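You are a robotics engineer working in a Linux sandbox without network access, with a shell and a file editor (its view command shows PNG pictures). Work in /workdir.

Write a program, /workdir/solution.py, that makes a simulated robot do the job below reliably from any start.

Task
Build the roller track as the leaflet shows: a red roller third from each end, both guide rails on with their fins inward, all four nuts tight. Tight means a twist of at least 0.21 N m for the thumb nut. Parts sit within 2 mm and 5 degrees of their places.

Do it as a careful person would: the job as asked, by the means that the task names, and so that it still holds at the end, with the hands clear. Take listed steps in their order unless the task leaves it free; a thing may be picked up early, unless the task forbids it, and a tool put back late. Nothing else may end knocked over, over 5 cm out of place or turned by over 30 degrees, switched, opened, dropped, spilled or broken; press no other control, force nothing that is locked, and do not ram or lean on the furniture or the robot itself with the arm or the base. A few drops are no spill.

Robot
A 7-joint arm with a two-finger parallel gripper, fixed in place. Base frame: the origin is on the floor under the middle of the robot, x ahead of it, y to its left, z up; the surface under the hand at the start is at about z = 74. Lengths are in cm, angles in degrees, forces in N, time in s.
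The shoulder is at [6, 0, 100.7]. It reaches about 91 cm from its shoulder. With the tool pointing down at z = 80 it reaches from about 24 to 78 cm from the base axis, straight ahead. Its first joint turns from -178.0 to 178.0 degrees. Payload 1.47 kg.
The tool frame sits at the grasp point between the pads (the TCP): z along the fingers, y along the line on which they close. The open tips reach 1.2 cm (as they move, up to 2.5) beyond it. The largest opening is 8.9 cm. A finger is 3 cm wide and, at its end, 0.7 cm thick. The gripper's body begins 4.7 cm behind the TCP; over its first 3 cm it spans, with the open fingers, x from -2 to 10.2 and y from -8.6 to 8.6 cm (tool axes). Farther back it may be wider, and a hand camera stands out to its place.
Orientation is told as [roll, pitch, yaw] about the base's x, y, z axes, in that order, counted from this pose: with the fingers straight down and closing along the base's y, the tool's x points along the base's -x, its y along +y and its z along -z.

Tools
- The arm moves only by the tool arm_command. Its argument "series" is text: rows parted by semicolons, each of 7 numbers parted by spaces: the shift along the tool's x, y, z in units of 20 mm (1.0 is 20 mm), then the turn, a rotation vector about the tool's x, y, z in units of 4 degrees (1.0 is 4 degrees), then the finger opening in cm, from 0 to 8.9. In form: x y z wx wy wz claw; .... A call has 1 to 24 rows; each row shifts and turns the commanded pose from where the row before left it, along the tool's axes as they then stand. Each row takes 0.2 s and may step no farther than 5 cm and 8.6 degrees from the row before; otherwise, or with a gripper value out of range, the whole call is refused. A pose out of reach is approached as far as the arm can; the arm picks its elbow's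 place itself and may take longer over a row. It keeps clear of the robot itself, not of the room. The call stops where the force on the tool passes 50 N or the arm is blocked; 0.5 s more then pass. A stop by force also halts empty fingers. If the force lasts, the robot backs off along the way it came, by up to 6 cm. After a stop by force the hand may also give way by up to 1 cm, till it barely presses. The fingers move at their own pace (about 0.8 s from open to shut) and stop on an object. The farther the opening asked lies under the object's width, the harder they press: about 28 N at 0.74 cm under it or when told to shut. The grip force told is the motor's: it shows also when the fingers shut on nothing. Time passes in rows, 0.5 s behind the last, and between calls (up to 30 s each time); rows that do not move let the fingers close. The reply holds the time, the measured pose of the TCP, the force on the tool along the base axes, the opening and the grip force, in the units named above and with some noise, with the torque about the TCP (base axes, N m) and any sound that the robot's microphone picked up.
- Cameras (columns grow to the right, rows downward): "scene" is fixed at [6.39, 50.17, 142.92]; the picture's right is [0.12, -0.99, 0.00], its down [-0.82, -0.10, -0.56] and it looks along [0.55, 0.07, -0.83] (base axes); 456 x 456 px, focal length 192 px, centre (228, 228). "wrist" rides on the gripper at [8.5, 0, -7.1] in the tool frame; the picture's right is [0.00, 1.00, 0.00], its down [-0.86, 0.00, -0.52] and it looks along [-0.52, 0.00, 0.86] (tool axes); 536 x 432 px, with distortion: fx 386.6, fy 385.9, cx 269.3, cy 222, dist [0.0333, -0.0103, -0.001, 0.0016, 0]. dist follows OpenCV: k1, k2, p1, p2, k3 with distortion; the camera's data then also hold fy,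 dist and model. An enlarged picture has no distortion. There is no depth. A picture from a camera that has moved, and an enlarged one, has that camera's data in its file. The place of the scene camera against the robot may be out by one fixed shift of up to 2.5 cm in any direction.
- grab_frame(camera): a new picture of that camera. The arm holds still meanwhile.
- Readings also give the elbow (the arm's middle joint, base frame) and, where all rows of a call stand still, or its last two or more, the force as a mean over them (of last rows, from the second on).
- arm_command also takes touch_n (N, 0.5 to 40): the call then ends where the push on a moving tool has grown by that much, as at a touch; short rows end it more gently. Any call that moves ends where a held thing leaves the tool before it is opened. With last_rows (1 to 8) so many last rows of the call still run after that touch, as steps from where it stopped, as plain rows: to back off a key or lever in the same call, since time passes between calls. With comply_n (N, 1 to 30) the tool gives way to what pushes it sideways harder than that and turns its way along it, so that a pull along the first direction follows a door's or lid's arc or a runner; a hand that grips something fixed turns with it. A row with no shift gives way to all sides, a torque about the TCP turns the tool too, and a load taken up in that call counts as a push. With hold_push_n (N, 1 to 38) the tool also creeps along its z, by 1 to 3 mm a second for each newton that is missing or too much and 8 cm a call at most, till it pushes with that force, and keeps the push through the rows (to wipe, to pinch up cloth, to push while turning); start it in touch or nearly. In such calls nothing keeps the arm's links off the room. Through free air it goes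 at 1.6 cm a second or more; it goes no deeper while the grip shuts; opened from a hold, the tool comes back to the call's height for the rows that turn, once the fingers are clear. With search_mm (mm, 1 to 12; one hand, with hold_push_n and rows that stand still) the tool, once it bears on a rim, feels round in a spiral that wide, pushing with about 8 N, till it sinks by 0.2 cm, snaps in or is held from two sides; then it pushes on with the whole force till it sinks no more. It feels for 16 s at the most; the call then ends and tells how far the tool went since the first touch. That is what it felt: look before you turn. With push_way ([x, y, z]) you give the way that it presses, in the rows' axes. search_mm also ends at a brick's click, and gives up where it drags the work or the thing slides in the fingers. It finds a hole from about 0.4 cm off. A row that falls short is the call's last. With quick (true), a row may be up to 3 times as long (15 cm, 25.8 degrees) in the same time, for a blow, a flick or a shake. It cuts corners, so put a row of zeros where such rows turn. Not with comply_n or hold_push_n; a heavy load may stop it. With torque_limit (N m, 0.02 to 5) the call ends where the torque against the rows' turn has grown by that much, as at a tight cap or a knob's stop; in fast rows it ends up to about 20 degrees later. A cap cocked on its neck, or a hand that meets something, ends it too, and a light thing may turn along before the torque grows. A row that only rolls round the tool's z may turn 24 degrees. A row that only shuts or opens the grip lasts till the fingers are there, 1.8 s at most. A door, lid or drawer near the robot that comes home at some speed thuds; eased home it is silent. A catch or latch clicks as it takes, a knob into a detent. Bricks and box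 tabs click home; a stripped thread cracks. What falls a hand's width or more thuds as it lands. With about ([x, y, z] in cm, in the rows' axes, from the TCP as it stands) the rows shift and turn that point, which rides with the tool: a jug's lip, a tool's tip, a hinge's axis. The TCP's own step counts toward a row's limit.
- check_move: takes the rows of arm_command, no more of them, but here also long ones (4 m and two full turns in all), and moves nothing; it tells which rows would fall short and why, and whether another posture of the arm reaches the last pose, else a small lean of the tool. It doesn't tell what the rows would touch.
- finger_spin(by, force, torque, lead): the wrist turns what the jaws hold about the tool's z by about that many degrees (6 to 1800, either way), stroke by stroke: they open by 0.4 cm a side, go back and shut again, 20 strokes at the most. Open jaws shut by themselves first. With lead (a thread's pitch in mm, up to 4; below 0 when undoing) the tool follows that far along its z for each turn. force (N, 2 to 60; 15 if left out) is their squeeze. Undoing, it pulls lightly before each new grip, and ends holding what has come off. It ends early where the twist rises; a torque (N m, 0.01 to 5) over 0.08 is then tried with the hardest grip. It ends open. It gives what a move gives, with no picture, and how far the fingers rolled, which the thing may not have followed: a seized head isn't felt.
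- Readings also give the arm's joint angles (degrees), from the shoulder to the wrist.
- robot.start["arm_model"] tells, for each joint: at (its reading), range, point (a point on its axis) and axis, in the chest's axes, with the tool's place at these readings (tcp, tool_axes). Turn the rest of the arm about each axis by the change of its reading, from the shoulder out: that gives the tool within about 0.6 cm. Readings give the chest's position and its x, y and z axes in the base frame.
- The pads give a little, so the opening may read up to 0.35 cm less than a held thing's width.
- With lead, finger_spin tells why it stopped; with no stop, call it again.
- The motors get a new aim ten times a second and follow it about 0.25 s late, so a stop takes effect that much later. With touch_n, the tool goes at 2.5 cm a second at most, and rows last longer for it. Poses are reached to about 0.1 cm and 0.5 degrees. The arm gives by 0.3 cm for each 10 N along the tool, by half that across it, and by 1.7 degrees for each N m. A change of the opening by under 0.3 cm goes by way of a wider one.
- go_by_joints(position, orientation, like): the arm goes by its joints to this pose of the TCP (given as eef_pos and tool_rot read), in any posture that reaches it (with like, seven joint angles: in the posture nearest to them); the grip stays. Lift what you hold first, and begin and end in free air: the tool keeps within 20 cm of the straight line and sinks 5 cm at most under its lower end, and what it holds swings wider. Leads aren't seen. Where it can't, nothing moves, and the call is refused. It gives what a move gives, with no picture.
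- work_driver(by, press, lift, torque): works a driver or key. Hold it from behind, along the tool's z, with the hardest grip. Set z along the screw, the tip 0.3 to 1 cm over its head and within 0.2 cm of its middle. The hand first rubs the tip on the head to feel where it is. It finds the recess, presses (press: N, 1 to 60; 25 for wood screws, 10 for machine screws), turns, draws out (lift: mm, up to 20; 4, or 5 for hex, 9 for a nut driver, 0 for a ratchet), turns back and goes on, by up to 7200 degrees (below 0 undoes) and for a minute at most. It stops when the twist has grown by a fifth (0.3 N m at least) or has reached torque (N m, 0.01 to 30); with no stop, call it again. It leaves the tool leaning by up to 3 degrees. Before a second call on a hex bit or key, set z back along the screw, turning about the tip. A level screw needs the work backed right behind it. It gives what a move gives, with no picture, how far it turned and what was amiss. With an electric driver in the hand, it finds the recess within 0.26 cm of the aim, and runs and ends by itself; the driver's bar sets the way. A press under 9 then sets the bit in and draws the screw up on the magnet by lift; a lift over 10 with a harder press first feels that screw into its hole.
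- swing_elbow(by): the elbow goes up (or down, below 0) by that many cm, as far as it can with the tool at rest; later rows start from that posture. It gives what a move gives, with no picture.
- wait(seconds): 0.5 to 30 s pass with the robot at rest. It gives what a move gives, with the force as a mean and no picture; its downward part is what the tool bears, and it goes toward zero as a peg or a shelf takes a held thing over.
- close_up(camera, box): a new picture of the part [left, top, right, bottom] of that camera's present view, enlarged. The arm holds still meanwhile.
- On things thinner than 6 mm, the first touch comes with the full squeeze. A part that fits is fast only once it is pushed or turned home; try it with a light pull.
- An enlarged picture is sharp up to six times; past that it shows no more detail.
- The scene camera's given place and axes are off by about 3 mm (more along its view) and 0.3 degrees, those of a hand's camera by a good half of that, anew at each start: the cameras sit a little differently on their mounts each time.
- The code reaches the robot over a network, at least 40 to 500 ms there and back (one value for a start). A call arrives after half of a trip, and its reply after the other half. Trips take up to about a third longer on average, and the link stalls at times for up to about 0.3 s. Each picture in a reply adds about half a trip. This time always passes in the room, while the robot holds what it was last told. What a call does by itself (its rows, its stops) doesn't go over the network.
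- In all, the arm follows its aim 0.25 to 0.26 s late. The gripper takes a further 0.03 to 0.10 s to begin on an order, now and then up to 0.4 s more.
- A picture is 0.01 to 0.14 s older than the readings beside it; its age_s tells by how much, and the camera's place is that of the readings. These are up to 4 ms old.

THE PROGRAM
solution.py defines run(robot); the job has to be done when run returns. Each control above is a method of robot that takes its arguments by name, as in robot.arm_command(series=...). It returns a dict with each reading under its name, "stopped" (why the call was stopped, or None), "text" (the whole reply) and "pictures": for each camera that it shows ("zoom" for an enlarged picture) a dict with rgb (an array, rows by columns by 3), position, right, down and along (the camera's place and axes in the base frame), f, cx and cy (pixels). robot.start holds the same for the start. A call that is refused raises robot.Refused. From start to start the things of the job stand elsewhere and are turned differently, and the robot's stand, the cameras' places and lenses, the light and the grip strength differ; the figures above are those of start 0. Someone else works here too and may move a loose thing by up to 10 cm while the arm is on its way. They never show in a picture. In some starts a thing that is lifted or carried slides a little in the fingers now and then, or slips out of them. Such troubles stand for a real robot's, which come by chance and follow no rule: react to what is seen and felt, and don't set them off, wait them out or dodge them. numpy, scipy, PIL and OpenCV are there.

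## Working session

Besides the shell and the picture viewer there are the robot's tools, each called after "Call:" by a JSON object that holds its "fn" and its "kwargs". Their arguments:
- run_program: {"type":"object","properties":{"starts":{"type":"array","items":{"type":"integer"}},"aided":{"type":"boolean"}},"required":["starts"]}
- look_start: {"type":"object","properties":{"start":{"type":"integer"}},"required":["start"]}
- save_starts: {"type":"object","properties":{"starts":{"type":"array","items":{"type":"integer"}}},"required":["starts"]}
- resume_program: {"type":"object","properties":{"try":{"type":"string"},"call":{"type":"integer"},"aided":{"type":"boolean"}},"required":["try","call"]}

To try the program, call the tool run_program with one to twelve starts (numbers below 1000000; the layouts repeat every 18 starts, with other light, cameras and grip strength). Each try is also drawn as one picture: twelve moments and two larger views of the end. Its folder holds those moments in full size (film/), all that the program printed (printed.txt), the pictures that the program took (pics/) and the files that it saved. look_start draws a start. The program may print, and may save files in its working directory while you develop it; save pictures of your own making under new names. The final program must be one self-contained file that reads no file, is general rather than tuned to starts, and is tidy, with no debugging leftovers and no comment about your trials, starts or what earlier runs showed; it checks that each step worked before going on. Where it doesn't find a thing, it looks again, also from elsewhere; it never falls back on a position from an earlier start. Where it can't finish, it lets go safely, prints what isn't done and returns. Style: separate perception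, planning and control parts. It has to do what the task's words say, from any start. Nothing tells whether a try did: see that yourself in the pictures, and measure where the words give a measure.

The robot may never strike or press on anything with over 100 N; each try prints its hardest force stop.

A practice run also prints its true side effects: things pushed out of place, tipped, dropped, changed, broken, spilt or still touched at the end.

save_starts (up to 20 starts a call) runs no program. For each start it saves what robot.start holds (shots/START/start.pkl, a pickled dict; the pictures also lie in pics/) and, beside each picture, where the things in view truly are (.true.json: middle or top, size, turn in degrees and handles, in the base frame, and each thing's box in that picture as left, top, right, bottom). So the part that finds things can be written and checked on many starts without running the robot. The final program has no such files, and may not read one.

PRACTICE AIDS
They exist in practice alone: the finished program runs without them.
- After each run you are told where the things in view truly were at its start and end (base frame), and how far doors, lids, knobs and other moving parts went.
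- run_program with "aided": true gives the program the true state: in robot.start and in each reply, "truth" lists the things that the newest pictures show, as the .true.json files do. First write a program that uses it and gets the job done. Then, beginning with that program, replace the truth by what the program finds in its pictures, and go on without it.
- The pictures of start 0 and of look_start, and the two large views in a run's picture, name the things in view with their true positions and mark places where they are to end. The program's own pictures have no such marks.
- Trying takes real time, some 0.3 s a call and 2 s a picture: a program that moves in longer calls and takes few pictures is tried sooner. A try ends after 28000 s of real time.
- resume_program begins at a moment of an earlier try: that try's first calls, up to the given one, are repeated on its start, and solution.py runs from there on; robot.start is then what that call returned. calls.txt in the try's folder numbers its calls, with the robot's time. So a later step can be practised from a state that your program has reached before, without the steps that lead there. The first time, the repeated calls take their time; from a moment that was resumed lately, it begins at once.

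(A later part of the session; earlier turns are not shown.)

Call:
{"fn": "run_program", "kwargs": {"starts": [144,145,146,147,148,149,150,151,152,153,154,155]}}

```text
start 144: the program ran to its end; ended at 1488 s after 414 calls; force stops 0; side effects: none; picture: runs/038_start144/film.png
truly, at the start (base frame, cm): roller middle [10.1, 53.7, 75.6], turned -27.0 degrees; roller middle [13.1, 52.2, 75.6], turned -27.0 degrees; brake roller middle [21.9, 47.7, 75.6], turned -27.0 degrees; roller middle [16.0, 50.7, 75.6], turned -27.0 degrees; roller middle [18.9, 49.2, 75.6], turned -27.0 degrees; roller middle [50.1, 17.9, 75.6], turned -32.0 degrees; roller middle [52.8, 16.2, 75.6], turned -32.0 degrees; brake roller middle [47.3, 19.7, 75.6], turned -32.0 degrees; roller middle [55.6, 14.4, 75.6], turned -32.0 degrees; roller middle [58.4, 12.6, 75.6], turned -32.0 degrees; guide rail middle [46.2, 47.3, 75.1], turned -44.0 degrees; guide rail middle [49.8, 51.8, 75.1], turned 138.0 degrees; thumb nut middle [26.7, 62.8, 74.7], turned 122.0 degrees; thumb nut middle [33.8, 66.9, 74.7], turned -25.0 degrees; thumb nut middle [62.4, 35.5, 74.7], turned -168.0 degrees; thumb nut middle [74.4, 34.2, 74.7], turned -82.0 degrees
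truly, at the end (base frame, cm): roller middle [30.5, 47.1, 76.8], turned -45.0 degrees; roller middle [32.3, 45.2, 76.8], turned -45.0 degrees; brake roller middle [34.1, 43.3, 76.8], turned -45.0 degrees; roller middle [36.0, 41.6, 76.8], turned -45.0 degrees; roller middle [37.8, 39.6, 76.8], turned -45.0 degrees; roller middle [39.6, 37.8, 76.8], turned -45.0 degrees; roller middle [41.5, 35.9, 76.8], turned -45.0 degrees; brake roller middle [43.3, 34.1, 76.8], turned -45.0 degrees; roller middle [45.1, 32.3, 76.8], turned -45.0 degrees; roller middle [47.0, 30.4, 76.8], turned -45.0 degrees; guide rail middle [43.7, 43.7, 78.7], turned -45.0 degrees; guide rail middle [33.8, 33.7, 78.7], turned 135.0 degrees; thumb nut middle [33.6, 54.2, 78.8], turned 75.0 degrees; thumb nut middle [23.3, 43.8, 78.8], turned -56.0 degrees; thumb nut middle [43.8, 23.3, 78.8], turned 168.0 degrees; thumb nut middle [54.2, 33.7, 78.8], turned -101.0 degrees
The roller track is built.

start 145: the program ran to its end; ended at 2039 s after 731 calls; force stops 0; side effects: none; picture: runs/038_start145/film.png
truly, at the start (base frame, cm): roller middle [18.6, 59.2, 75.6], turned -40.0 degrees; roller middle [21.1, 57.1, 75.6], turned -40.0 degrees; brake roller middle [28.7, 50.7, 75.6], turned -40.0 degrees; roller middle [23.6, 55.0, 75.6], turned -40.0 degrees; roller middle [26.2, 52.9, 75.6], turned -40.0 degrees; roller middle [61.6, 14.1, 75.6], turned -36.0 degrees; roller middle [64.2, 12.2, 75.6], turned -36.0 degrees; brake roller middle [58.9, 16.0, 75.6], turned -36.0 degrees; roller middle [66.8, 10.3, 75.6], turned -36.0 degrees; roller middle [69.6, 8.3, 75.6], turned -36.0 degrees; guide rail middle [51.6, 45.2, 75.1], turned -45.0 degrees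; guide rail middle [54.9, 47.9, 75.1], turned 135.0 degrees; thumb nut middle [26.2, 29.5, 74.7], turned -85.0 degrees; thumb nut middle [36.3, 76.7, 74.7], turned -13.0 degrees; thumb nut middle [65.1, 27.4, 74.7], turned -33.0 degrees; thumb nut middle [80.5, 15.7, 74.7], turned -18.0 degrees
truly, at the end (base frame, cm): roller middle [33.9, 43.5, 76.8], turned -45.0 degrees; roller middle [35.9, 41.6, 76.8], turned -45.0 degrees; brake roller middle [37.6, 39.7, 76.8], turned -45.0 degrees; roller middle [39.5, 37.9, 76.8], turned -45.0 degrees; roller middle [41.4, 36.1, 76.8], turned -45.0 degrees; roller middle [43.2, 34.2, 76.8], turned -45.0 degrees; roller middle [45.1, 32.5, 76.8], turned -45.0 degrees; brake roller middle [46.9, 30.7, 76.8], turned -45.0 degrees; roller middle [48.8, 28.8, 76.8], turned -45.0 degrees; roller middle [50.6, 26.9, 76.8], turned -45.0 degrees; guide rail middle [47.2, 40.2, 78.7], turned -45.0 degrees; guide rail middle [37.3, 30.4, 78.7], turned 135.0 degrees; thumb nut middle [26.9, 40.3, 78.8], turned -114.0 degrees; thumb nut middle [57.7, 30.1, 78.8], turned -73.0 degrees; thumb nut middle [47.4, 19.8, 78.8], turned -59.0 degrees; thumb nut middle [37.2, 50.6, 78.8], turned -9.0 degrees
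black roller in slot 4: the part does not go home
far left nut: the part slipped out of the fingers
far left nut: the fingers met something on the way down
far left nut: the fingers met something on the way down
far right nut: the fingers met something on the way down
far right nut: the fingers met something on the way down
far right nut: the fingers met something on the way down
far right nut: the fingers met something on the way down
far right nut: the fingers met something on the way down
far right nut: the fingers met something on the way down
far right nut: the fingers met something on the way down
The roller track is built.

start 146: the program ran to its end; ended at 1379 s after 424 calls; force stops 0; side effects: none; picture: runs/038_start146/film.png
truly, at the start (base frame, cm): roller middle [39.8, 27.8, 75.6], turned -89.0 degrees; roller middle [39.8, 24.5, 75.6], turned -89.0 degrees; brake roller middle [39.9, 14.6, 75.6], turned -89.0 degrees; roller middle [39.8, 21.2, 75.6], turned -89.0 degrees; roller middle [39.9, 17.9, 75.6], turned -89.0 degrees; roller middle [34.5, -30.2, 75.6], turned -92.0 degrees; roller middle [34.4, -33.4, 75.6], turned -92.0 degrees; brake roller middle [34.6, -26.9, 75.6], turned -92.0 degrees; roller middle [34.2, -36.7, 75.6], turned -92.0 degrees; roller middle [34.1, -40.1, 75.6], turned -92.0 degrees; guide rail middle [56.2, -4.5, 75.1], turned -83.0 degrees; guide rail middle [62.7, -5.0, 75.1], turned 90.0 degrees; thumb nut middle [55.4, 24.4, 74.7], turned 31.0 degrees; thumb nut middle [53.9, 19.1, 74.7], turned 100.0 degrees; thumb nut middle [44.8, -29.0, 74.7], turned -120.0 degrees; roller rest middle [39.8, 21.2, 74.9], turned -89.0 degrees
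truly, at the end (base frame, cm): roller middle [44.8, 4.1, 76.8], turned -90.0 degrees; roller middle [44.8, 6.7, 76.8], turned 90.0 degrees; brake roller middle [44.8, 1.4, 76.8], turned -90.0 degrees; roller middle [44.8, -1.1, 76.8], turned -90.0 degrees; roller middle [44.8, -3.7, 76.8], turned -90.0 degrees; roller middle [44.8, -6.4, 76.8], turned -90.0 degrees; roller middle [44.8, -8.9, 76.8], turned -90.0 degrees; brake roller middle [44.8, -11.5, 76.8], turned -90.0 degrees; roller middle [44.7, -14.1, 76.8], turned -90.0 degrees; roller middle [44.8, -16.8, 76.8], turned -90.0 degrees; guide rail middle [51.9, -5.0, 78.7], turned -90.0 degrees; guide rail middle [37.9, -5.0, 78.7], turned 90.0 degrees; thumb nut middle [52.1, 9.5, 78.8], turned -18.0 degrees; thumb nut middle [37.5, 9.5, 78.8], turned 64.0 degrees; thumb nut middle [52.1, -19.5, 78.8], turned -146.0 degrees; leaflet middle [79.5, 5.6, 87.3], turned -78.0 degrees
black roller in slot 2: the part slipped out of the fingers
far guide rail: the fingers did not close on the part
The roller track is built.

start 147: the program ran to its end; ended at 1377 s after 427 calls; force stops 0; side effects: none; picture: runs/038_start147/film.png
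truly, at the start (base frame, cm): roller middle [20.8, 45.0, 75.6], turned -36.0 degrees; roller middle [23.5, 43.1, 75.6], turned -36.0 degrees; brake roller middle [31.5, 37.3, 75.6], turned -36.0 degrees; roller middle [26.1, 41.2, 75.6], turned -36.0 degrees; roller middle [28.8, 39.3, 75.6], turned -36.0 degrees; roller middle [58.3, 1.1, 75.6], turned -59.0 degrees; roller middle [59.9, -1.6, 75.6], turned -59.0 degrees; brake roller middle [56.6, 4.0, 75.6], turned -59.0 degrees; roller middle [61.6, -4.5, 75.6], turned -59.0 degrees; roller middle [63.3, -7.4, 75.6], turned -59.0 degrees; guide rail middle [54.0, 31.3, 75.1], turned -45.0 degrees; guide rail middle [59.2, 34.9, 75.1], turned 139.0 degrees; thumb nut middle [49.4, 53.1, 74.7], turned -143.0 degrees; thumb nut middle [33.4, 57.9, 74.7], turned 15.0 degrees; thumb nut middle [72.8, 19.4, 74.7], turned -154.0 degrees; thumb nut middle [80.0, 10.4, 74.7], turned 35.0 degrees
truly, at the end (base frame, cm): roller middle [37.5, 32.9, 76.8], turned -45.0 degrees; roller middle [39.4, 31.1, 76.8], turned -45.0 degrees; brake roller middle [41.2, 29.2, 76.8], turned -45.0 degrees; roller middle [43.1, 27.4, 76.8], turned -45.0 degrees; roller middle [44.9, 25.5, 76.8], turned -45.0 degrees; roller middle [46.7, 23.6, 76.8], turned -45.0 degrees; roller middle [48.6, 21.9, 76.8], turned -45.0 degrees; brake roller middle [50.4, 20.1, 76.8], turned -45.0 degrees; roller middle [52.2, 18.2, 76.8], turned -45.0 degrees; roller middle [54.1, 16.3, 76.8], turned -45.0 degrees; guide rail middle [50.7, 29.6, 78.7], turned -45.0 degrees; guide rail middle [40.9, 19.6, 78.7], turned 135.0 degrees; thumb nut middle [40.7, 40.0, 78.8], turned -107.0 degrees; thumb nut middle [30.4, 29.7, 78.8], turned -28.0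 degrees; thumb nut middle [50.9, 9.2, 78.8], turned 173.0 degrees; thumb nut middle [61.2, 19.5, 78.8], turned -45.0 degrees
The roller track is built.

start 148: the program ran to its end; ended at 1325 s after 408 calls; force stops 0; side effects: none; picture: runs/038_start148/film.png
truly, at the start (base frame, cm): roller middle [19.3, 52.0, 75.6], turned -37.0 degrees; roller middle [21.9, 50.0, 75.6], turned -37.0 degrees; brake roller middle [29.8, 44.0, 75.6], turned -37.0 degrees; roller middle [24.5, 48.0, 75.6], turned -37.0 degrees; roller middle [27.2, 46.0, 75.6], turned -37.0 degrees; roller middle [57.3, 5.8, 75.6], turned -47.0 degrees; roller middle [59.5, 3.4, 75.6], turned -47.0 degrees; brake roller middle [55.1, 8.2, 75.6], turned -47.0 degrees; roller middle [61.8, 1.0, 75.6], turned -47.0 degrees; roller middle [64.1, -1.4, 75.6], turned -47.0 degrees; guide rail middle [51.4, 45.1, 75.1], turned -43.0 degrees; guide rail middle [62.7, 44.4, 75.1], turned 138.0 degrees; thumb nut middle [66.9, 25.8, 74.7], turned 39.0 degrees; thumb nut middle [80.1, 3.5, 74.7], turned 109.0 degrees; roller rest middle [59.6, 3.4, 74.9], turned -47.0 degrees
truly, at the end (base frame, cm): roller middle [37.5, 40.0, 76.8], turned -45.0 degrees; roller middle [39.4, 38.1, 76.8], turned -45.0 degrees; brake roller middle [41.2, 36.3, 76.8], turned -45.0 degrees; roller middle [43.1, 34.4, 76.8], turned -45.0 degrees; roller middle [44.9, 32.6, 76.8], turned -45.0 degrees; roller middle [46.8, 30.8, 76.8], turned -45.0 degrees; roller middle [48.6, 29.0, 76.8], turned -45.0 degrees; brake roller middle [50.4, 27.1, 76.8], turned -45.0 degrees; roller middle [52.2, 25.2, 76.8], turned -45.0 degrees; roller middle [54.1, 23.4, 76.8], turned -45.0 degrees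; guide rail middle [50.8, 36.6, 78.7], turned -45.0 degrees; guide rail middle [40.8, 26.8, 78.7], turned 135.0 degrees; thumb nut middle [30.4, 36.8, 78.8], turned -74.0 degrees; thumb nut middle [40.7, 47.1, 78.8], turned 2.0 degrees; thumb nut middle [61.2, 26.6, 78.8], turned 105.0 degrees; leaflet middle [72.1, 61.3, 87.3], turned -52.0 degrees
near guide rail: the fingers did not close on the part
The roller track is built.

start 149: the program ran to its end; ended at 1355 s after 407 calls; force stops 0; side effects: none; picture: runs/038_start149/film.png
truly, at the start (base frame, cm): roller middle [0.1, 60.4, 75.6], turned -36.0 degrees; roller middle [2.7, 58.4, 75.6], turned -36.0 degrees; brake roller middle [10.7, 52.6, 75.6], turned -36.0 degrees; roller middle [5.4, 56.5, 75.6], turned -36.0 degrees; roller middle [8.0, 54.5, 75.6], turned -36.0 degrees; roller middle [42.5, 18.0, 75.6], turned -40.0 degrees; roller middle [44.9, 15.9, 75.6], turned -40.0 degrees; brake roller middle [39.9, 20.1, 75.6], turned -40.0 degrees; roller middle [47.4, 13.8, 75.6], turned -40.0 degrees; roller middle [50.0, 11.6, 75.6], turned -40.0 degrees; guide rail middle [33.9, 52.5, 75.1], turned -41.0 degrees; guide rail middle [39.5, 56.1, 75.1], turned 134.0 degrees; thumb nut middle [21.5, 68.6, 74.7], turned -93.0 degrees; thumb nut middle [15.4, 74.0, 74.7], turned 72.0 degrees; thumb nut middle [52.6, 34.7, 74.7], turned -133.0 degrees; thumb nut middle [62.4, 32.1, 74.7], turned 25.0 degrees
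truly, at the end (base frame, cm): roller middle [19.8, 50.6, 76.8], turned -45.0 degrees; roller middle [21.7, 48.8, 76.8], turned -45.0 degrees; brake roller middle [23.6, 46.9, 76.8], turned -45.0 degrees; roller middle [25.4, 45.1, 76.8], turned -45.0 degrees; roller middle [27.3, 43.2, 76.8], turned -45.0 degrees; roller middle [29.0, 41.4, 76.8], turned -45.0 degrees; roller middle [30.9, 39.5, 76.8], turned -45.0 degrees; brake roller middle [32.7, 37.7, 76.8], turned -45.0 degrees; roller middle [34.6, 35.9, 76.8], turned -45.0 degrees; roller middle [36.4, 34.0, 76.8], turned -45.0 degrees; guide rail middle [33.2, 47.3, 78.7], turned -45.0 degrees; guide rail middle [23.1, 37.4, 78.7], turned 135.0 degrees; thumb nut middle [23.0, 57.7, 78.8], turned 27.0 degrees; thumb nut middle [33.2, 26.9, 78.8], turned -152.0 degrees; thumb nut middle [43.6, 37.2, 78.8], turned 9.0 degrees; leaflet middle [45.6, 75.7, 87.3], turned -54.0 degrees
The roller track is built.

start 150: the program ran to its end; ended at 1603 s after 460 calls; force stops 0; side effects: none; picture: runs/038_start150/film.png
truly, at the start (base frame, cm): roller middle [39.9, 30.8, 75.6], turned -89.0 degrees; roller middle [40.0, 27.5, 75.6], turned -89.0 degrees; brake roller middle [40.1, 17.6, 75.6], turned -89.0 degrees; roller middle [40.0, 24.2, 75.6], turned -89.0 degrees; roller middle [40.1, 20.9, 75.6], turned -89.0 degrees; roller middle [45.2, -25.3, 75.6], turned -75.0 degrees; roller middle [46.0, -28.4, 75.6], turned -75.0 degrees; brake roller middle [44.3, -22.2, 75.6], turned -75.0 degrees; roller middle [46.8, -31.6, 75.6], turned -75.0 degrees; roller middle [47.7, -34.9, 75.6], turned -75.0 degrees; guide rail middle [61.2, 0.0, 75.1], turned -88.0 degrees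; guide rail middle [70.2, 2.1, 75.1], turned 84.0 degrees; thumb nut middle [64.5, 23.4, 74.7], turned -157.0 degrees; thumb nut middle [38.1, 36.0, 74.7], turned -179.0 degrees; thumb nut middle [62.4, -22.7, 74.7], turned -141.0 degrees; thumb nut middle [67.2, -30.9, 74.7], turned 137.0 degrees
truly, at the end (base frame, cm): roller middle [49.8, 11.7, 76.8], turned -90.0 degrees; roller middle [49.8, 3.9, 76.8], turned -90.0 degrees; brake roller middle [49.7, 6.4, 76.8], turned -90.0 degrees; roller middle [49.7, 9.0, 76.8], turned -90.0 degrees; roller middle [49.8, 1.3, 76.8], turned -90.0 degrees; roller middle [49.7, -1.4, 76.8], turned -90.0 degrees; roller middle [49.8, -3.9, 76.8], turned -90.0 degrees; brake roller middle [49.7, -6.5, 76.8], turned -90.0 degrees; roller middle [49.8, -9.1, 76.8], turned -90.0 degrees; roller middle [49.8, -11.8, 76.8], turned 90.0 degrees; guide rail middle [56.9, 0.0, 78.7], turned -90.0 degrees; guide rail middle [42.8, 0.0, 78.7], turned 90.0 degrees; thumb nut middle [42.5, 14.5, 78.8], turned 169.0 degrees; thumb nut middle [57.1, 14.5, 78.8], turned 75.0 degrees; thumb nut middle [42.5, -14.5, 78.8], turned -169.0 degrees; thumb nut middle [57.1, -14.5, 78.8], turned 103.0 degrees
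black roller in slot 4: the part slipped out of the fingers
black roller in slot 9: the part slipped out of the fingers
far guide rail: the part slipped out of the fingers
The roller track is built.

start 151: the program ran to its end; ended at 1449 s after 421 calls; force stops 0; side effects: none; picture: runs/038_start151/film.png
truly, at the start (base frame, cm): roller middle [22.3, 54.3, 75.6], turned -56.0 degrees; roller middle [24.2, 51.6, 75.6], turned -56.0 degrees; brake roller middle [29.8, 43.4, 75.6], turned -56.0 degrees; roller middle [26.0, 48.8, 75.6], turned -56.0 degrees; roller middle [27.9, 46.1, 75.6], turned -56.0 degrees; roller middle [63.3, 15.3, 75.6], turned -45.0 degrees; roller middle [65.5, 13.0, 75.6], turned -45.0 degrees; brake roller middle [60.9, 17.6, 75.6], turned -45.0 degrees; roller middle [67.9, 10.7, 75.6], turned -45.0 degrees; roller middle [70.3, 8.3, 75.6], turned -45.0 degrees; guide rail middle [54.6, 43.9, 75.1], turned -46.0 degrees; guide rail middle [63.4, 43.9, 75.1], turned 131.0 degrees; thumb nut middle [38.4, 57.9, 74.7], turned -35.0 degrees; thumb nut middle [47.1, 67.1, 74.7], turned 119.0 degrees; thumb nut middle [72.3, 23.9, 74.7], turned -154.0 degrees; thumb nut middle [73.9, 1.6, 74.7], turned 45.0 degrees
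truly, at the end (base frame, cm): roller middle [41.1, 43.5, 76.8], turned -45.0 degrees; roller middle [42.9, 41.6, 76.8], turned -45.0 degrees; brake roller middle [44.8, 39.9, 76.8], turned -45.0 degrees; roller middle [46.6, 38.0, 76.8], turned -45.0 degrees; roller middle [48.5, 36.1, 76.8], turned -45.0 degrees; roller middle [50.3, 34.3, 76.8], turned -45.0 degrees; roller middle [52.1, 32.5, 76.8], turned -45.0 degrees; brake roller middle [54.0, 30.6, 76.8], turned -45.0 degrees; roller middle [55.7, 28.8, 76.8], turned -45.0 degrees; roller middle [57.7, 26.9, 76.8], turned -45.0 degrees; guide rail middle [54.3, 40.2, 78.7], turned -45.0 degrees; guide rail middle [44.4, 30.4, 78.7], turned 135.0 degrees; thumb nut middle [33.9, 40.3, 78.8], turned -75.0 degrees; thumb nut middle [44.3, 50.6, 78.8], turned 112.0 degrees; thumb nut middle [64.8, 30.1, 78.8], turned -173.0 degrees; thumb nut middle [54.4, 19.8, 78.8], turned 38.0 degrees
The roller track is built.

start 152: the program ran to its end; ended at 1426 s after 434 calls; force stops 0; side effects: none; picture: runs/038_start152/film.png
truly, at the start (base frame, cm): roller middle [16.2, 55.3, 75.6], turned -48.0 degrees; roller middle [18.4, 52.8, 75.6], turned -48.0 degrees; brake roller middle [25.0, 45.4, 75.6], turned -48.0 degrees; roller middle [20.6, 50.4, 75.6], turned -48.0 degrees; roller middle [22.8, 47.9, 75.6], turned -48.0 degrees; roller middle [56.5, 16.6, 75.6], turned -54.0 degrees; roller middle [58.3, 14.0, 75.6], turned -54.0 degrees; brake roller middle [54.5, 19.3, 75.6], turned -54.0 degrees; roller middle [60.3, 11.3, 75.6], turned -54.0 degrees; roller middle [62.3, 8.6, 75.6], turned -54.0 degrees; guide rail middle [52.4, 43.7, 75.1], turned -41.0 degrees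; guide rail middle [58.3, 46.7, 75.1], turned 134.0 degrees; thumb nut middle [36.2, 56.2, 74.7], turned -131.0 degrees; thumb nut middle [41.4, 74.6, 74.7], turned 62.0 degrees; thumb nut middle [64.9, 26.9, 74.7], turned 42.0 degrees; thumb nut middle [76.6, 33.8, 74.7], turned -100.0 degrees
truly, at the end (base frame, cm): roller middle [33.9, 43.5, 76.8], turned -45.0 degrees; roller middle [35.9, 41.6, 76.8], turned -45.0 degrees; brake roller middle [37.7, 39.8, 76.8], turned -45.0 degrees; roller middle [39.5, 37.9, 76.8], turned -45.0 degrees; roller middle [41.4, 36.2, 76.8], turned -45.0 degrees; roller middle [43.2, 34.3, 76.8], turned -45.0 degrees; roller middle [45.1, 32.5, 76.8], turned -45.0 degrees; brake roller middle [46.9, 30.7, 76.8], turned -45.0 degrees; roller middle [50.5, 26.9, 76.8], turned -45.0 degrees; roller middle [48.7, 28.8, 76.8], turned -45.0 degrees; guide rail middle [47.2, 40.2, 78.7], turned -45.0 degrees; guide rail middle [37.4, 30.3, 78.7], turned 135.0 degrees; thumb nut middle [26.9, 40.3, 78.8], turned -157.0 degrees; thumb nut middle [37.2, 50.6, 78.8], turned 4.0 degrees; thumb nut middle [47.4, 19.8, 78.8], turned 16.0 degrees; thumb nut middle [57.7, 30.1, 78.8], turned -128.0 degrees
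The roller track is built.

start 153: the program ran to its end; ended at 1366 s after 393 calls; force stops 0; side effects: none; picture: runs/038_start153/film.png
truly, at the start (base frame, cm): roller middle [9.0, 49.8, 75.6], turned -45.0 degrees; roller middle [11.3, 47.5, 75.6], turned -45.0 degrees; brake roller middle [18.4, 40.6, 75.6], turned -45.0 degrees; roller middle [13.7, 45.2, 75.6], turned -45.0 degrees; roller middle [16.0, 42.9, 75.6], turned -45.0 degrees; roller middle [52.2, 11.1, 75.6], turned -48.0 degrees; roller middle [54.4, 8.7, 75.6], turned -48.0 degrees; brake roller middle [50.0, 13.6, 75.6], turned -48.0 degrees; roller middle [56.6, 6.3, 75.6], turned -48.0 degrees; roller middle [58.8, 3.7, 75.6], turned -48.0 degrees; guide rail middle [50.0, 34.3, 75.1], turned -49.0 degrees; guide rail middle [53.0, 45.8, 75.1], turned 125.0 degrees; thumb nut middle [28.7, 56.4, 74.7], turned 24.0 degrees; thumb nut middle [24.4, 51.5, 74.7], turned 177.0 degrees; thumb nut middle [68.1, 31.8, 74.7], turned -123.0 degrees; thumb nut middle [73.0, 13.0, 74.7], turned 76.0 degrees
truly, at the end (base frame, cm): roller middle [30.5, 40.0, 76.8], turned -45.0 degrees; roller middle [32.3, 38.1, 76.8], turned -45.0 degrees; brake roller middle [34.2, 36.3, 76.8], turned -45.0 degrees; roller middle [36.0, 34.4, 76.8], turned -45.0 degrees; roller middle [37.8, 32.6, 76.8], turned -45.0 degrees; roller middle [39.7, 30.8, 76.8], turned -45.0 degrees; roller middle [41.5, 29.0, 76.8], turned -45.0 degrees; brake roller middle [43.3, 27.1, 76.8], turned -45.0 degrees; roller middle [45.1, 25.3, 76.8], turned -45.0 degrees; roller middle [47.1, 23.4, 76.8], turned -45.0 degrees; guide rail middle [43.8, 36.6, 78.7], turned -45.0 degrees; guide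 rail middle [33.8, 26.7, 78.7], turned 135.0 degrees; thumb nut middle [33.6, 47.1, 78.8], turned -18.0 degrees; thumb nut middle [23.3, 36.8, 78.8], turned 138.0 degrees; thumb nut middle [43.8, 16.3, 78.8], turned -157.0 degrees; thumb nut middle [54.2, 26.6, 78.8], turned 64.0 degrees
The roller track is built.

start 154: the program ran to its end; ended at 1362 s after 421 calls; force stops 0; side effects: none; picture: runs/038_start154/film.png
truly, at the start (base frame, cm): roller middle [11.6, 52.1, 75.6], turned -50.0 degrees; roller middle [13.7, 49.6, 75.6], turned -50.0 degrees; brake roller middle [20.1, 42.0, 75.6], turned -50.0 degrees; roller middle [15.8, 47.1, 75.6], turned -50.0 degrees; roller middle [18.0, 44.6, 75.6], turned -50.0 degrees; roller middle [58.6, 15.8, 75.6], turned -26.0 degrees; roller middle [61.5, 14.3, 75.6], turned -26.0 degrees; brake roller middle [55.7, 17.2, 75.6], turned -26.0 degrees; roller middle [64.5, 12.9, 75.6], turned -26.0 degrees; roller middle [67.5, 11.4, 75.6], turned -26.0 degrees; guide rail middle [48.4, 45.4, 75.1], turned -51.0 degrees; guide rail middle [53.9, 49.5, 75.1], turned 138.0 degrees; thumb nut middle [31.2, 58.6, 74.7], turned 25.0 degrees; thumb nut middle [23.1, 61.6, 74.7], turned 33.0 degrees; thumb nut middle [66.8, 26.9, 74.7], turned -157.0 degrees; thumb nut middle [77.1, 22.0, 74.7], turned -122.0 degrees
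truly, at the end (base frame, cm): roller middle [39.5, 38.0, 76.8], turned -45.0 degrees; roller middle [34.0, 43.5, 76.8], turned -45.0 degrees; brake roller middle [37.7, 39.9, 76.8], turned -45.0 degrees; roller middle [35.8, 41.6, 76.8], turned -45.0 degrees; roller middle [41.4, 36.1, 76.8], turned -45.0 degrees; roller middle [43.3, 34.3, 76.8], turned -45.0 degrees; roller middle [45.0, 32.5, 76.8], turned -45.0 degrees; brake roller middle [46.8, 30.6, 76.8], turned -45.0 degrees; roller middle [48.8, 28.8, 76.8], turned -45.0 degrees; roller middle [50.5, 26.9, 76.8], turned -45.0 degrees; guide rail middle [47.2, 40.3, 78.7], turned -45.0 degrees; guide rail middle [37.4, 30.3, 78.7], turned 135.0 degrees; thumb nut middle [26.9, 40.3, 78.8], turned -10.0 degrees; thumb nut middle [37.2, 50.6, 78.8], turned -17.0 degrees; thumb nut middle [47.4, 19.8, 78.8], turned 167.0 degrees; thumb nut middle [57.7, 30.1, 78.8], turned -129.0 degrees
near guide rail: the fingers did not close on the part
The roller track is built.

start 155: the program ran to its end; ended at 1391 s after 405 calls; force stops 0; side effects: none; picture: runs/038_start155/film.png
truly, at the start (base frame, cm): roller middle [25.1, 57.1, 75.6], turned -47.0 degrees; roller middle [27.3, 54.7, 75.6], turned -47.0 degrees; brake roller middle [34.0, 47.4, 75.6], turned -47.0 degrees; roller middle [29.5, 52.2, 75.6], turned -47.0 degrees; roller middle [31.8, 49.8, 75.6], turned -47.0 degrees; roller middle [65.2, 18.7, 75.6], turned -63.0 degrees; roller middle [66.6, 15.9, 75.6], turned -63.0 degrees; brake roller middle [63.6, 21.6, 75.6], turned -63.0 degrees; roller middle [68.2, 12.9, 75.6], turned -63.0 degrees; roller middle [69.7, 9.9, 75.6], turned -63.0 degrees; guide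 rail middle [62.4, 40.0, 75.1], turned -43.0 degrees; guide rail middle [56.8, 53.5, 75.1], turned 137.0 degrees; thumb nut middle [36.7, 59.4, 74.7], turned 54.0 degrees; thumb nut middle [35.9, 73.3, 74.7], turned -58.0 degrees; thumb nut middle [47.5, 16.9, 74.7], turned -43.0 degrees; thumb nut middle [79.0, 25.5, 74.7], turned -83.0 degrees
truly, at the end (base frame, cm): roller middle [41.1, 43.5, 76.8], turned -45.0 degrees; roller middle [42.9, 41.6, 76.8], turned -45.0 degrees; brake roller middle [44.8, 39.8, 76.8], turned -45.0 degrees; roller middle [46.6, 38.0, 76.8], turned -45.0 degrees; roller middle [48.5, 36.1, 76.8], turned -45.0 degrees; roller middle [50.2, 34.3, 76.8], turned -45.0 degrees; roller middle [52.1, 32.4, 76.8], turned -45.0 degrees; brake roller middle [53.9, 30.7, 76.8], turned -45.0 degrees; roller middle [55.8, 28.8, 76.8], turned -45.0 degrees; roller middle [57.6, 27.0, 76.8], turned -45.0 degrees; guide rail middle [54.3, 40.1, 78.7], turned -45.0 degrees; guide rail middle [44.4, 30.3, 78.7], turned 135.0 degrees; thumb nut middle [33.9, 40.3, 78.8], turned 22.0 degrees; thumb nut middle [44.3, 50.6, 78.8], turned -82.0 degrees; thumb nut middle [54.4, 19.8, 78.8], turned -71.0 degrees; thumb nut middle [64.8, 30.1, 78.8], turned -118.0 degrees
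The roller track is built.
```

```bash
cd /workdir/dev; cat > t43.py <<'EOF'
import cv2,glob,sys,numpy as np
run=sys.argv[1]; ims=[]
for d in sorted(glob.glob(f'/workdir/runs/{run}_start*')):
    fs=sorted(glob.glob(d+'/pics/*_wrist.png'),key=lambda f:int(f.split('/')[-1].split('_')[0]))
    # the last picture that is an overview: yellow rails both fully across
    best=None
    for f in fs[::-1][:12]:
        im=cv2.imread(f); y=(np.minimum(im[...,2],im[...,1]).astype(int)-im[...,0])>50
        ys,xs=np.nonzero(y)
        if len(xs) and xs.min()>40 and xs.max()<500 and xs.max()-xs.min()>280 and ys.max()-ys.min()<230: best=f; break
    im=cv2.imread(best or fs[-1])[70:330,40:500].copy(); cv2.putText(im,d[-3:]+' '+(best or fs[-1]).split('/')[-1][:3]+'/'+fs[-1].split('/')[-1][:3],(5,20),0,0.6,(0,0,255),2); ims.append(im)
while len(ims)%3: ims.append(ims[0]*0)
cv2.imwrite('/workdir/dev/v.png',np.vstack([np.hstack(ims[i:i+3]) for i in range(0,len(ims),3)]))
EOF
python3 t43.py 038; ls ../runs/038_start145/pics | grep png | wc -l; ls ../runs/038_start145/pics | grep png | tr '\n' ' ' | sed 's/_wrist.png//g'; cat ../runs/038_start145/printed.txt; ls ../runs/038_start145
```

```text
174
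000_scene.png 000 003 007 009 012 014 017 019 022 024 027 030 033 041 051 054 057 066 074 076 079 082 084 092 100 102 104 112 120 123 125 133 141 148 163 165 168 170 172 175 177 179 182 190 198 200 202 210 219 222 224 231 239 241 243 251 259 261 264 271 278 281 283 291 301 303 305 307 314 324 326 328 330 337 346 348 350 352 354 359 361 368 395 397 399 406 428 430 432 434 447 450 452 454 457 465 467 469 471 474 482 484 486 489 496 498 500 502 516 518 525 546 548 550 552 555 561 563 565 568 575 577 580 587 589 591 594 601 603 606 609 616 618 620 622 624 627 635 637 639 643 650 652 655 664 666 668 671 679 681 683 686 694 696 703 705 707 715 717 727 729 735 737 739 752 754 760 780 782 784 786 788 790 black roller in slot 4: the part does not go home
far left nut: the part slipped out of the fingers
far left nut: the fingers met something on the way down
far left nut: the fingers met something on the way down
far right nut: the fingers met something on the way down
far right nut: the fingers met something on the way down
far right nut: the fingers met something on the way down
far right nut: the fingers met something on the way down
far right nut: the fingers met something on the way down
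far right nut: the fingers met something on the way down
far right nut: the fingers met something on the way down
The roller track is built.
calls.txt
film
film.png
pics
printed.txt
solution.py
```

View /workdir/dev/v.png

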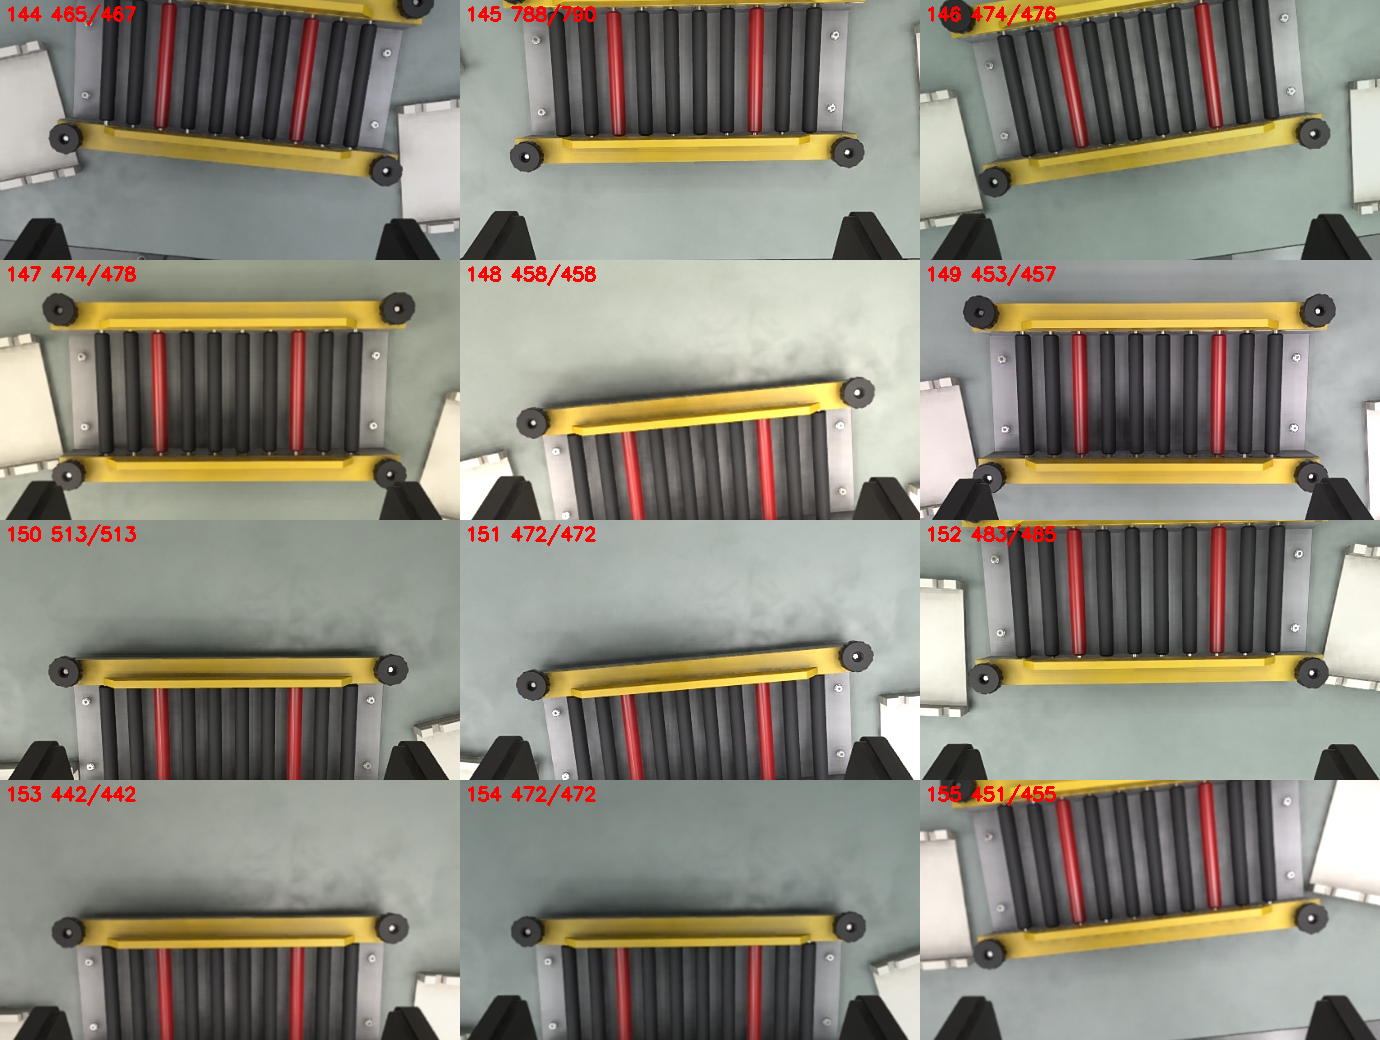

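```bash
cd /workdir/dev; cat > t44.py <<'EOF'
import cv2,glob,sys,numpy as np
ims=[]
for spec in sys.argv[1:]:
    d,ns=spec.split(':')
    for n in ns.split(','):
        im=cv2.imread(f'/workdir/runs/{d}/pics/{int(n):03d}_wrist.png'); im=cv2.resize(im,(402,324),interpolation=cv2.INTER_AREA); cv2.putText(im,d[-3:]+' '+n,(5,20),0,0.6,(0,0,255),2); ims.append(im)
while len(ims)%4: ims.append(ims[0]*0)
cv2.imwrite('/workdir/dev/v.png',np.vstack([np.hstack(ims[i:i+4]) for i in range(0,len(ims),4)]))
EOF
ls ../runs/038_start148/pics | grep png | tail -5; python3 t44.py 038_start148:454 038_start145:452,454,457,465,467,469,548,550,552,563,577,620,637,666,705
```

```text
450_wrist.png
452_wrist.png
454_wrist.png
456_wrist.png
458_wrist.png
```

View /workdir/dev/v.png

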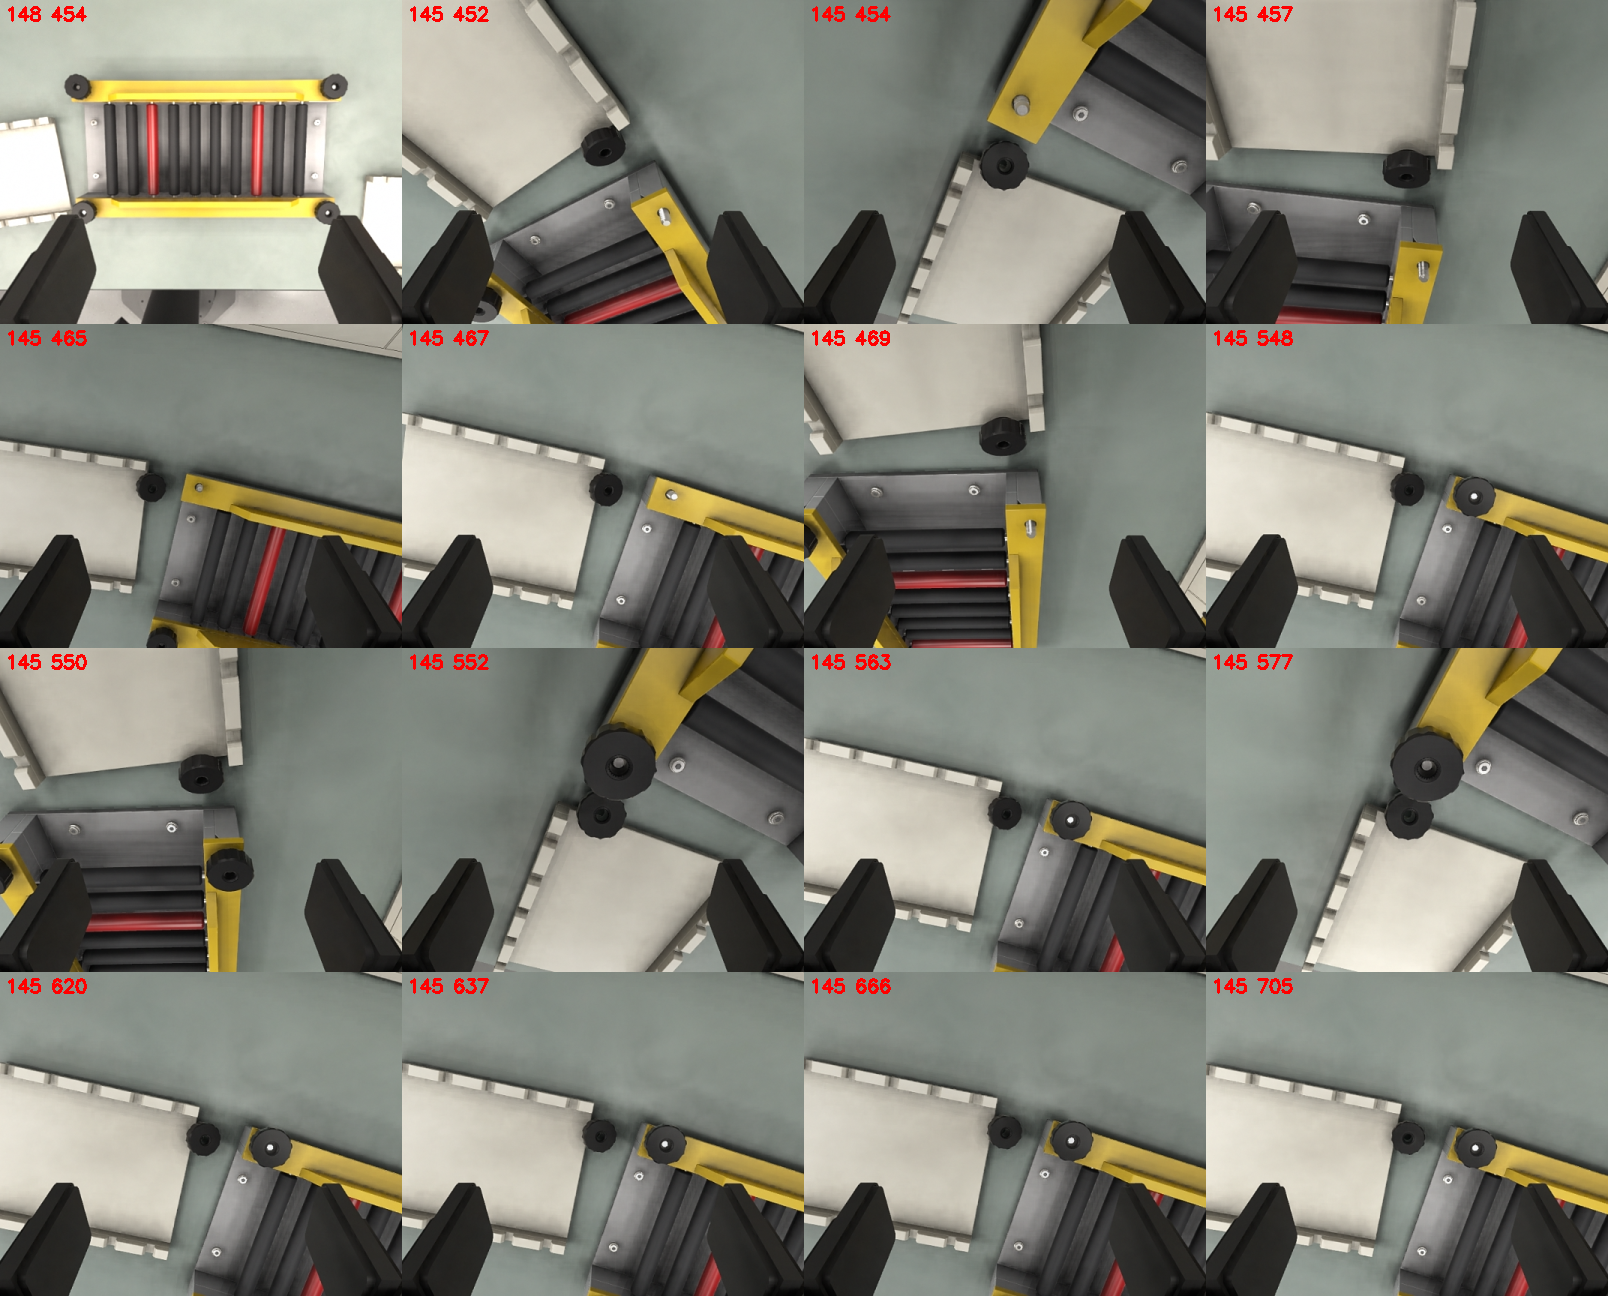

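```bash
cd /workdir/dev; cat ../runs/038_start145/pics/452_wrist.json; echo; sed -n '/^39[0-9] /,/^68[0-9] /p' ../runs/038_start145/calls.txt | awk '{printf "%s:%s:%s ", $1,$2,substr($4,1,1)}' | cut -c1-3600; python3 t44.py 038_start145:434,447,450,474,482,484,486,489,686,694,696,703,707,715,717,727
```

```text
{"position": [30.88, 61.1, 91.51], "right": [0.9738, 0.2273, -0.0027], "down": [0.1959, -0.8332, 0.5172], "along": [0.1153, -0.5042, -0.8559], "f": 386.6, "cx": 269.3, "cy": 222.0, "fy": 385.9, "dist": [0.0333, -0.0103, -0.001, 0.0016, 0], "model": "radial", "age_s": 0.117}
390:1031.4:a 391:1032.4:a 392:1033.3:a 393:1034.9:a 394:1036.1:a 395:1041.9:a 396:1045.7:a 397:1046.7:a 398:1048.0:a 399:1052.0:a 400:1052.1:g 401:1055.6:a 402:1055.7:g 403:1059.5:a 404:1059.6:g 405:1064.4:a 406:1064.5:g 407:1069.9:a 408:1070.7:a 409:1070.8:g 410:1073.4:a 411:1076.4:a 412:1077.3:a 413:1078.3:a 414:1080.0:a 415:1081.6:a 416:1085.8:a 417:1085.8:g 418:1089.2:a 419:1089.3:g 420:1095.0:a 421:1095.0:g 422:1100.7:a 423:1100.7:g 424:1106.2:a 425:1106.9:a 426:1107.0:g 427:1114.7:a 428:1117.2:a 429:1118.2:a 430:1121.0:a 431:1122.4:a 432:1126.3:a 433:1126.4:g 434:1130.6:a 435:1130.7:g 436:1133.0:a 437:1133.1:g 438:1138.5:a 439:1139.3:a 440:1139.4:g 441:1142.0:a 442:1145.0:a 443:1145.9:a 444:1147.4:a 445:1148.9:a 446:1153.1:a 447:1153.2:g 448:1159.0:a 449:1159.1:g 450:1161.6:a 451:1161.6:g 452:1165.7:a 453:1165.8:g 454:1170.4:a 455:1173.4:a 456:1174.4:a 457:1175.4:a 458:1177.0:a 459:1178.2:a 460:1181.9:a 461:1183.6:a 462:1186.5:a 463:1187.9:a 464:1189.5:a 465:1191.9:a 466:1191.9:g 467:1195.5:a 468:1195.5:g 469:1197.9:a 470:1201.0:a 471:1202.6:a 472:1203.6:a 473:1209.2:a 474:1211.0:a 475:1211.0:g 476:1212.4:a 477:1213.4:a 478:1214.3:a 479:1216.5:a 480:1220.7:a 481:1223.2:a 482:1224.1:a 483:1228.1:a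 484:1290.0:f 485:1295.2:a 486:1364.4:f 487:1365.5:a 488:1367.9:a 489:1368.7:a 490:1369.9:a 491:1373.2:a 492:1374.6:a 493:1376.1:a 494:1376.2:g 495:1378.3:a 496:1378.3:g 497:1384.2:a 498:1384.3:g 499:1389.9:a 500:1390.0:g 501:1395.4:a 502:1396.2:a 503:1396.2:g 504:1398.7:a 505:1401.7:a 506:1403.3:a 507:1404.8:a 508:1409.8:a 509:1409.9:g 510:1414.3:a 511:1414.4:g 512:1420.4:a 513:1420.5:g 514:1425.9:a 515:1426.7:a 516:1426.8:g 517:1433.3:a 518:1435.9:a 519:1438.4:a 520:1439.8:a 521:1443.8:a 522:1443.8:g 523:1450.0:a 524:1450.0:g 525:1455.5:a 526:1456.2:a 527:1456.3:g 528:1462.4:a 529:1464.9:a 530:1465.9:a 531:1468.8:a 532:1470.2:a 533:1474.2:a 534:1474.3:g 535:1478.5:a 536:1478.6:g 537:1481.0:a 538:1481.1:g 539:1486.7:a 540:1487.5:a 541:1487.5:g 542:1494.2:a 543:1495.5:a 544:1498.4:a 545:1499.9:a 546:1501.5:a 547:1505.1:a 548:1505.2:g 549:1509.8:a 550:1509.8:g 551:1516.0:a 552:1516.0:g 553:1521.5:a 554:1522.3:a 555:1522.3:g 556:1528.3:a 557:1530.9:a 558:1531.8:a 559:1534.5:a 560:1536.7:a 561:1541.2:a 562:1541.3:g 563:1545.7:a 564:1545.7:g 565:1549.5:a 566:1549.6:g 567:1554.3:a 568:1554.4:g 569:1556.8:a 570:1556.9:g 571:1562.3:a 572:1563.1:a 573:1563.2:g 574:1570.3:a 575:1571.7:a 576:1575.3:a 577:1576.3:a 578:1578.1:a 579:1579.7:a 580:1583.5:a 581:1583.5:g 582:1587.9:a 583:1588.0:g 584:1594.0:a 585:1594.1:g 586:1599.5:a 587:1600.3:a 588:1600.4:g 589:1606.3:a 590:1608.8:a 591:1609.8:a 592:1612.7:a 593:1614.3:a 594:1618.2:a 595:1618.3:g 596:1623.6:a 597:1623.7:g 598:1629.2:a 599:1629.9:a 600:1630.0:g 601:1637.0:a 602:1639.1:a 603:1642.0:a 604:1643.0:a 605:1644.0:a 606:1645.6:a 607:1647.2:a 608:1650.8:a 609:1650.8:g 610:1655.5:a 611:1655.5:g 612:1660.6:a 613:1660.7:g 614:1666.1:a 615:1666.9:a 616:1667.0:g 617:1673.3:a 618:1675.8:a 619:1676.8:a 620:1679.6:a 621:1681.2:a 622:1685.4:a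 623:1685.5:g 624:1689.9:a 625:1690.0:g 626:1692.7:a 627:1692.8:g 628:1698.2:a 629:1699.0:a 630:1699.1:g 631:1705.3:a 632:1707.9:a 633:1708.9:a 634:1709.8:a 635:1712.6:a 636:1714.1:a 637:1718.3:a 638:1718.4:g 639:1722.7:a 640:1722.8:g 641:1725.5:a 642:1728.6:a 643:1729.5:a 644:1730.7:a 645:1732.4:a 646:1736.0:a 647:1736.1:g 648:1740.9:a 649:1740.9:g 650:1745.4:a 651:1745.5:g 652:1748.1:a 653:1751.1:a 654:1752.1:a 655:1753.1:a 656:1755.0:a 657:1756.6:a 658:1760.5:a 659:1760.6:g 660:1765.0:a 661:1765.0:g 662:1772.0:a 663:1774.6:a 664:1775.6:a 665:1778.8:a 666:1784.2:a
```

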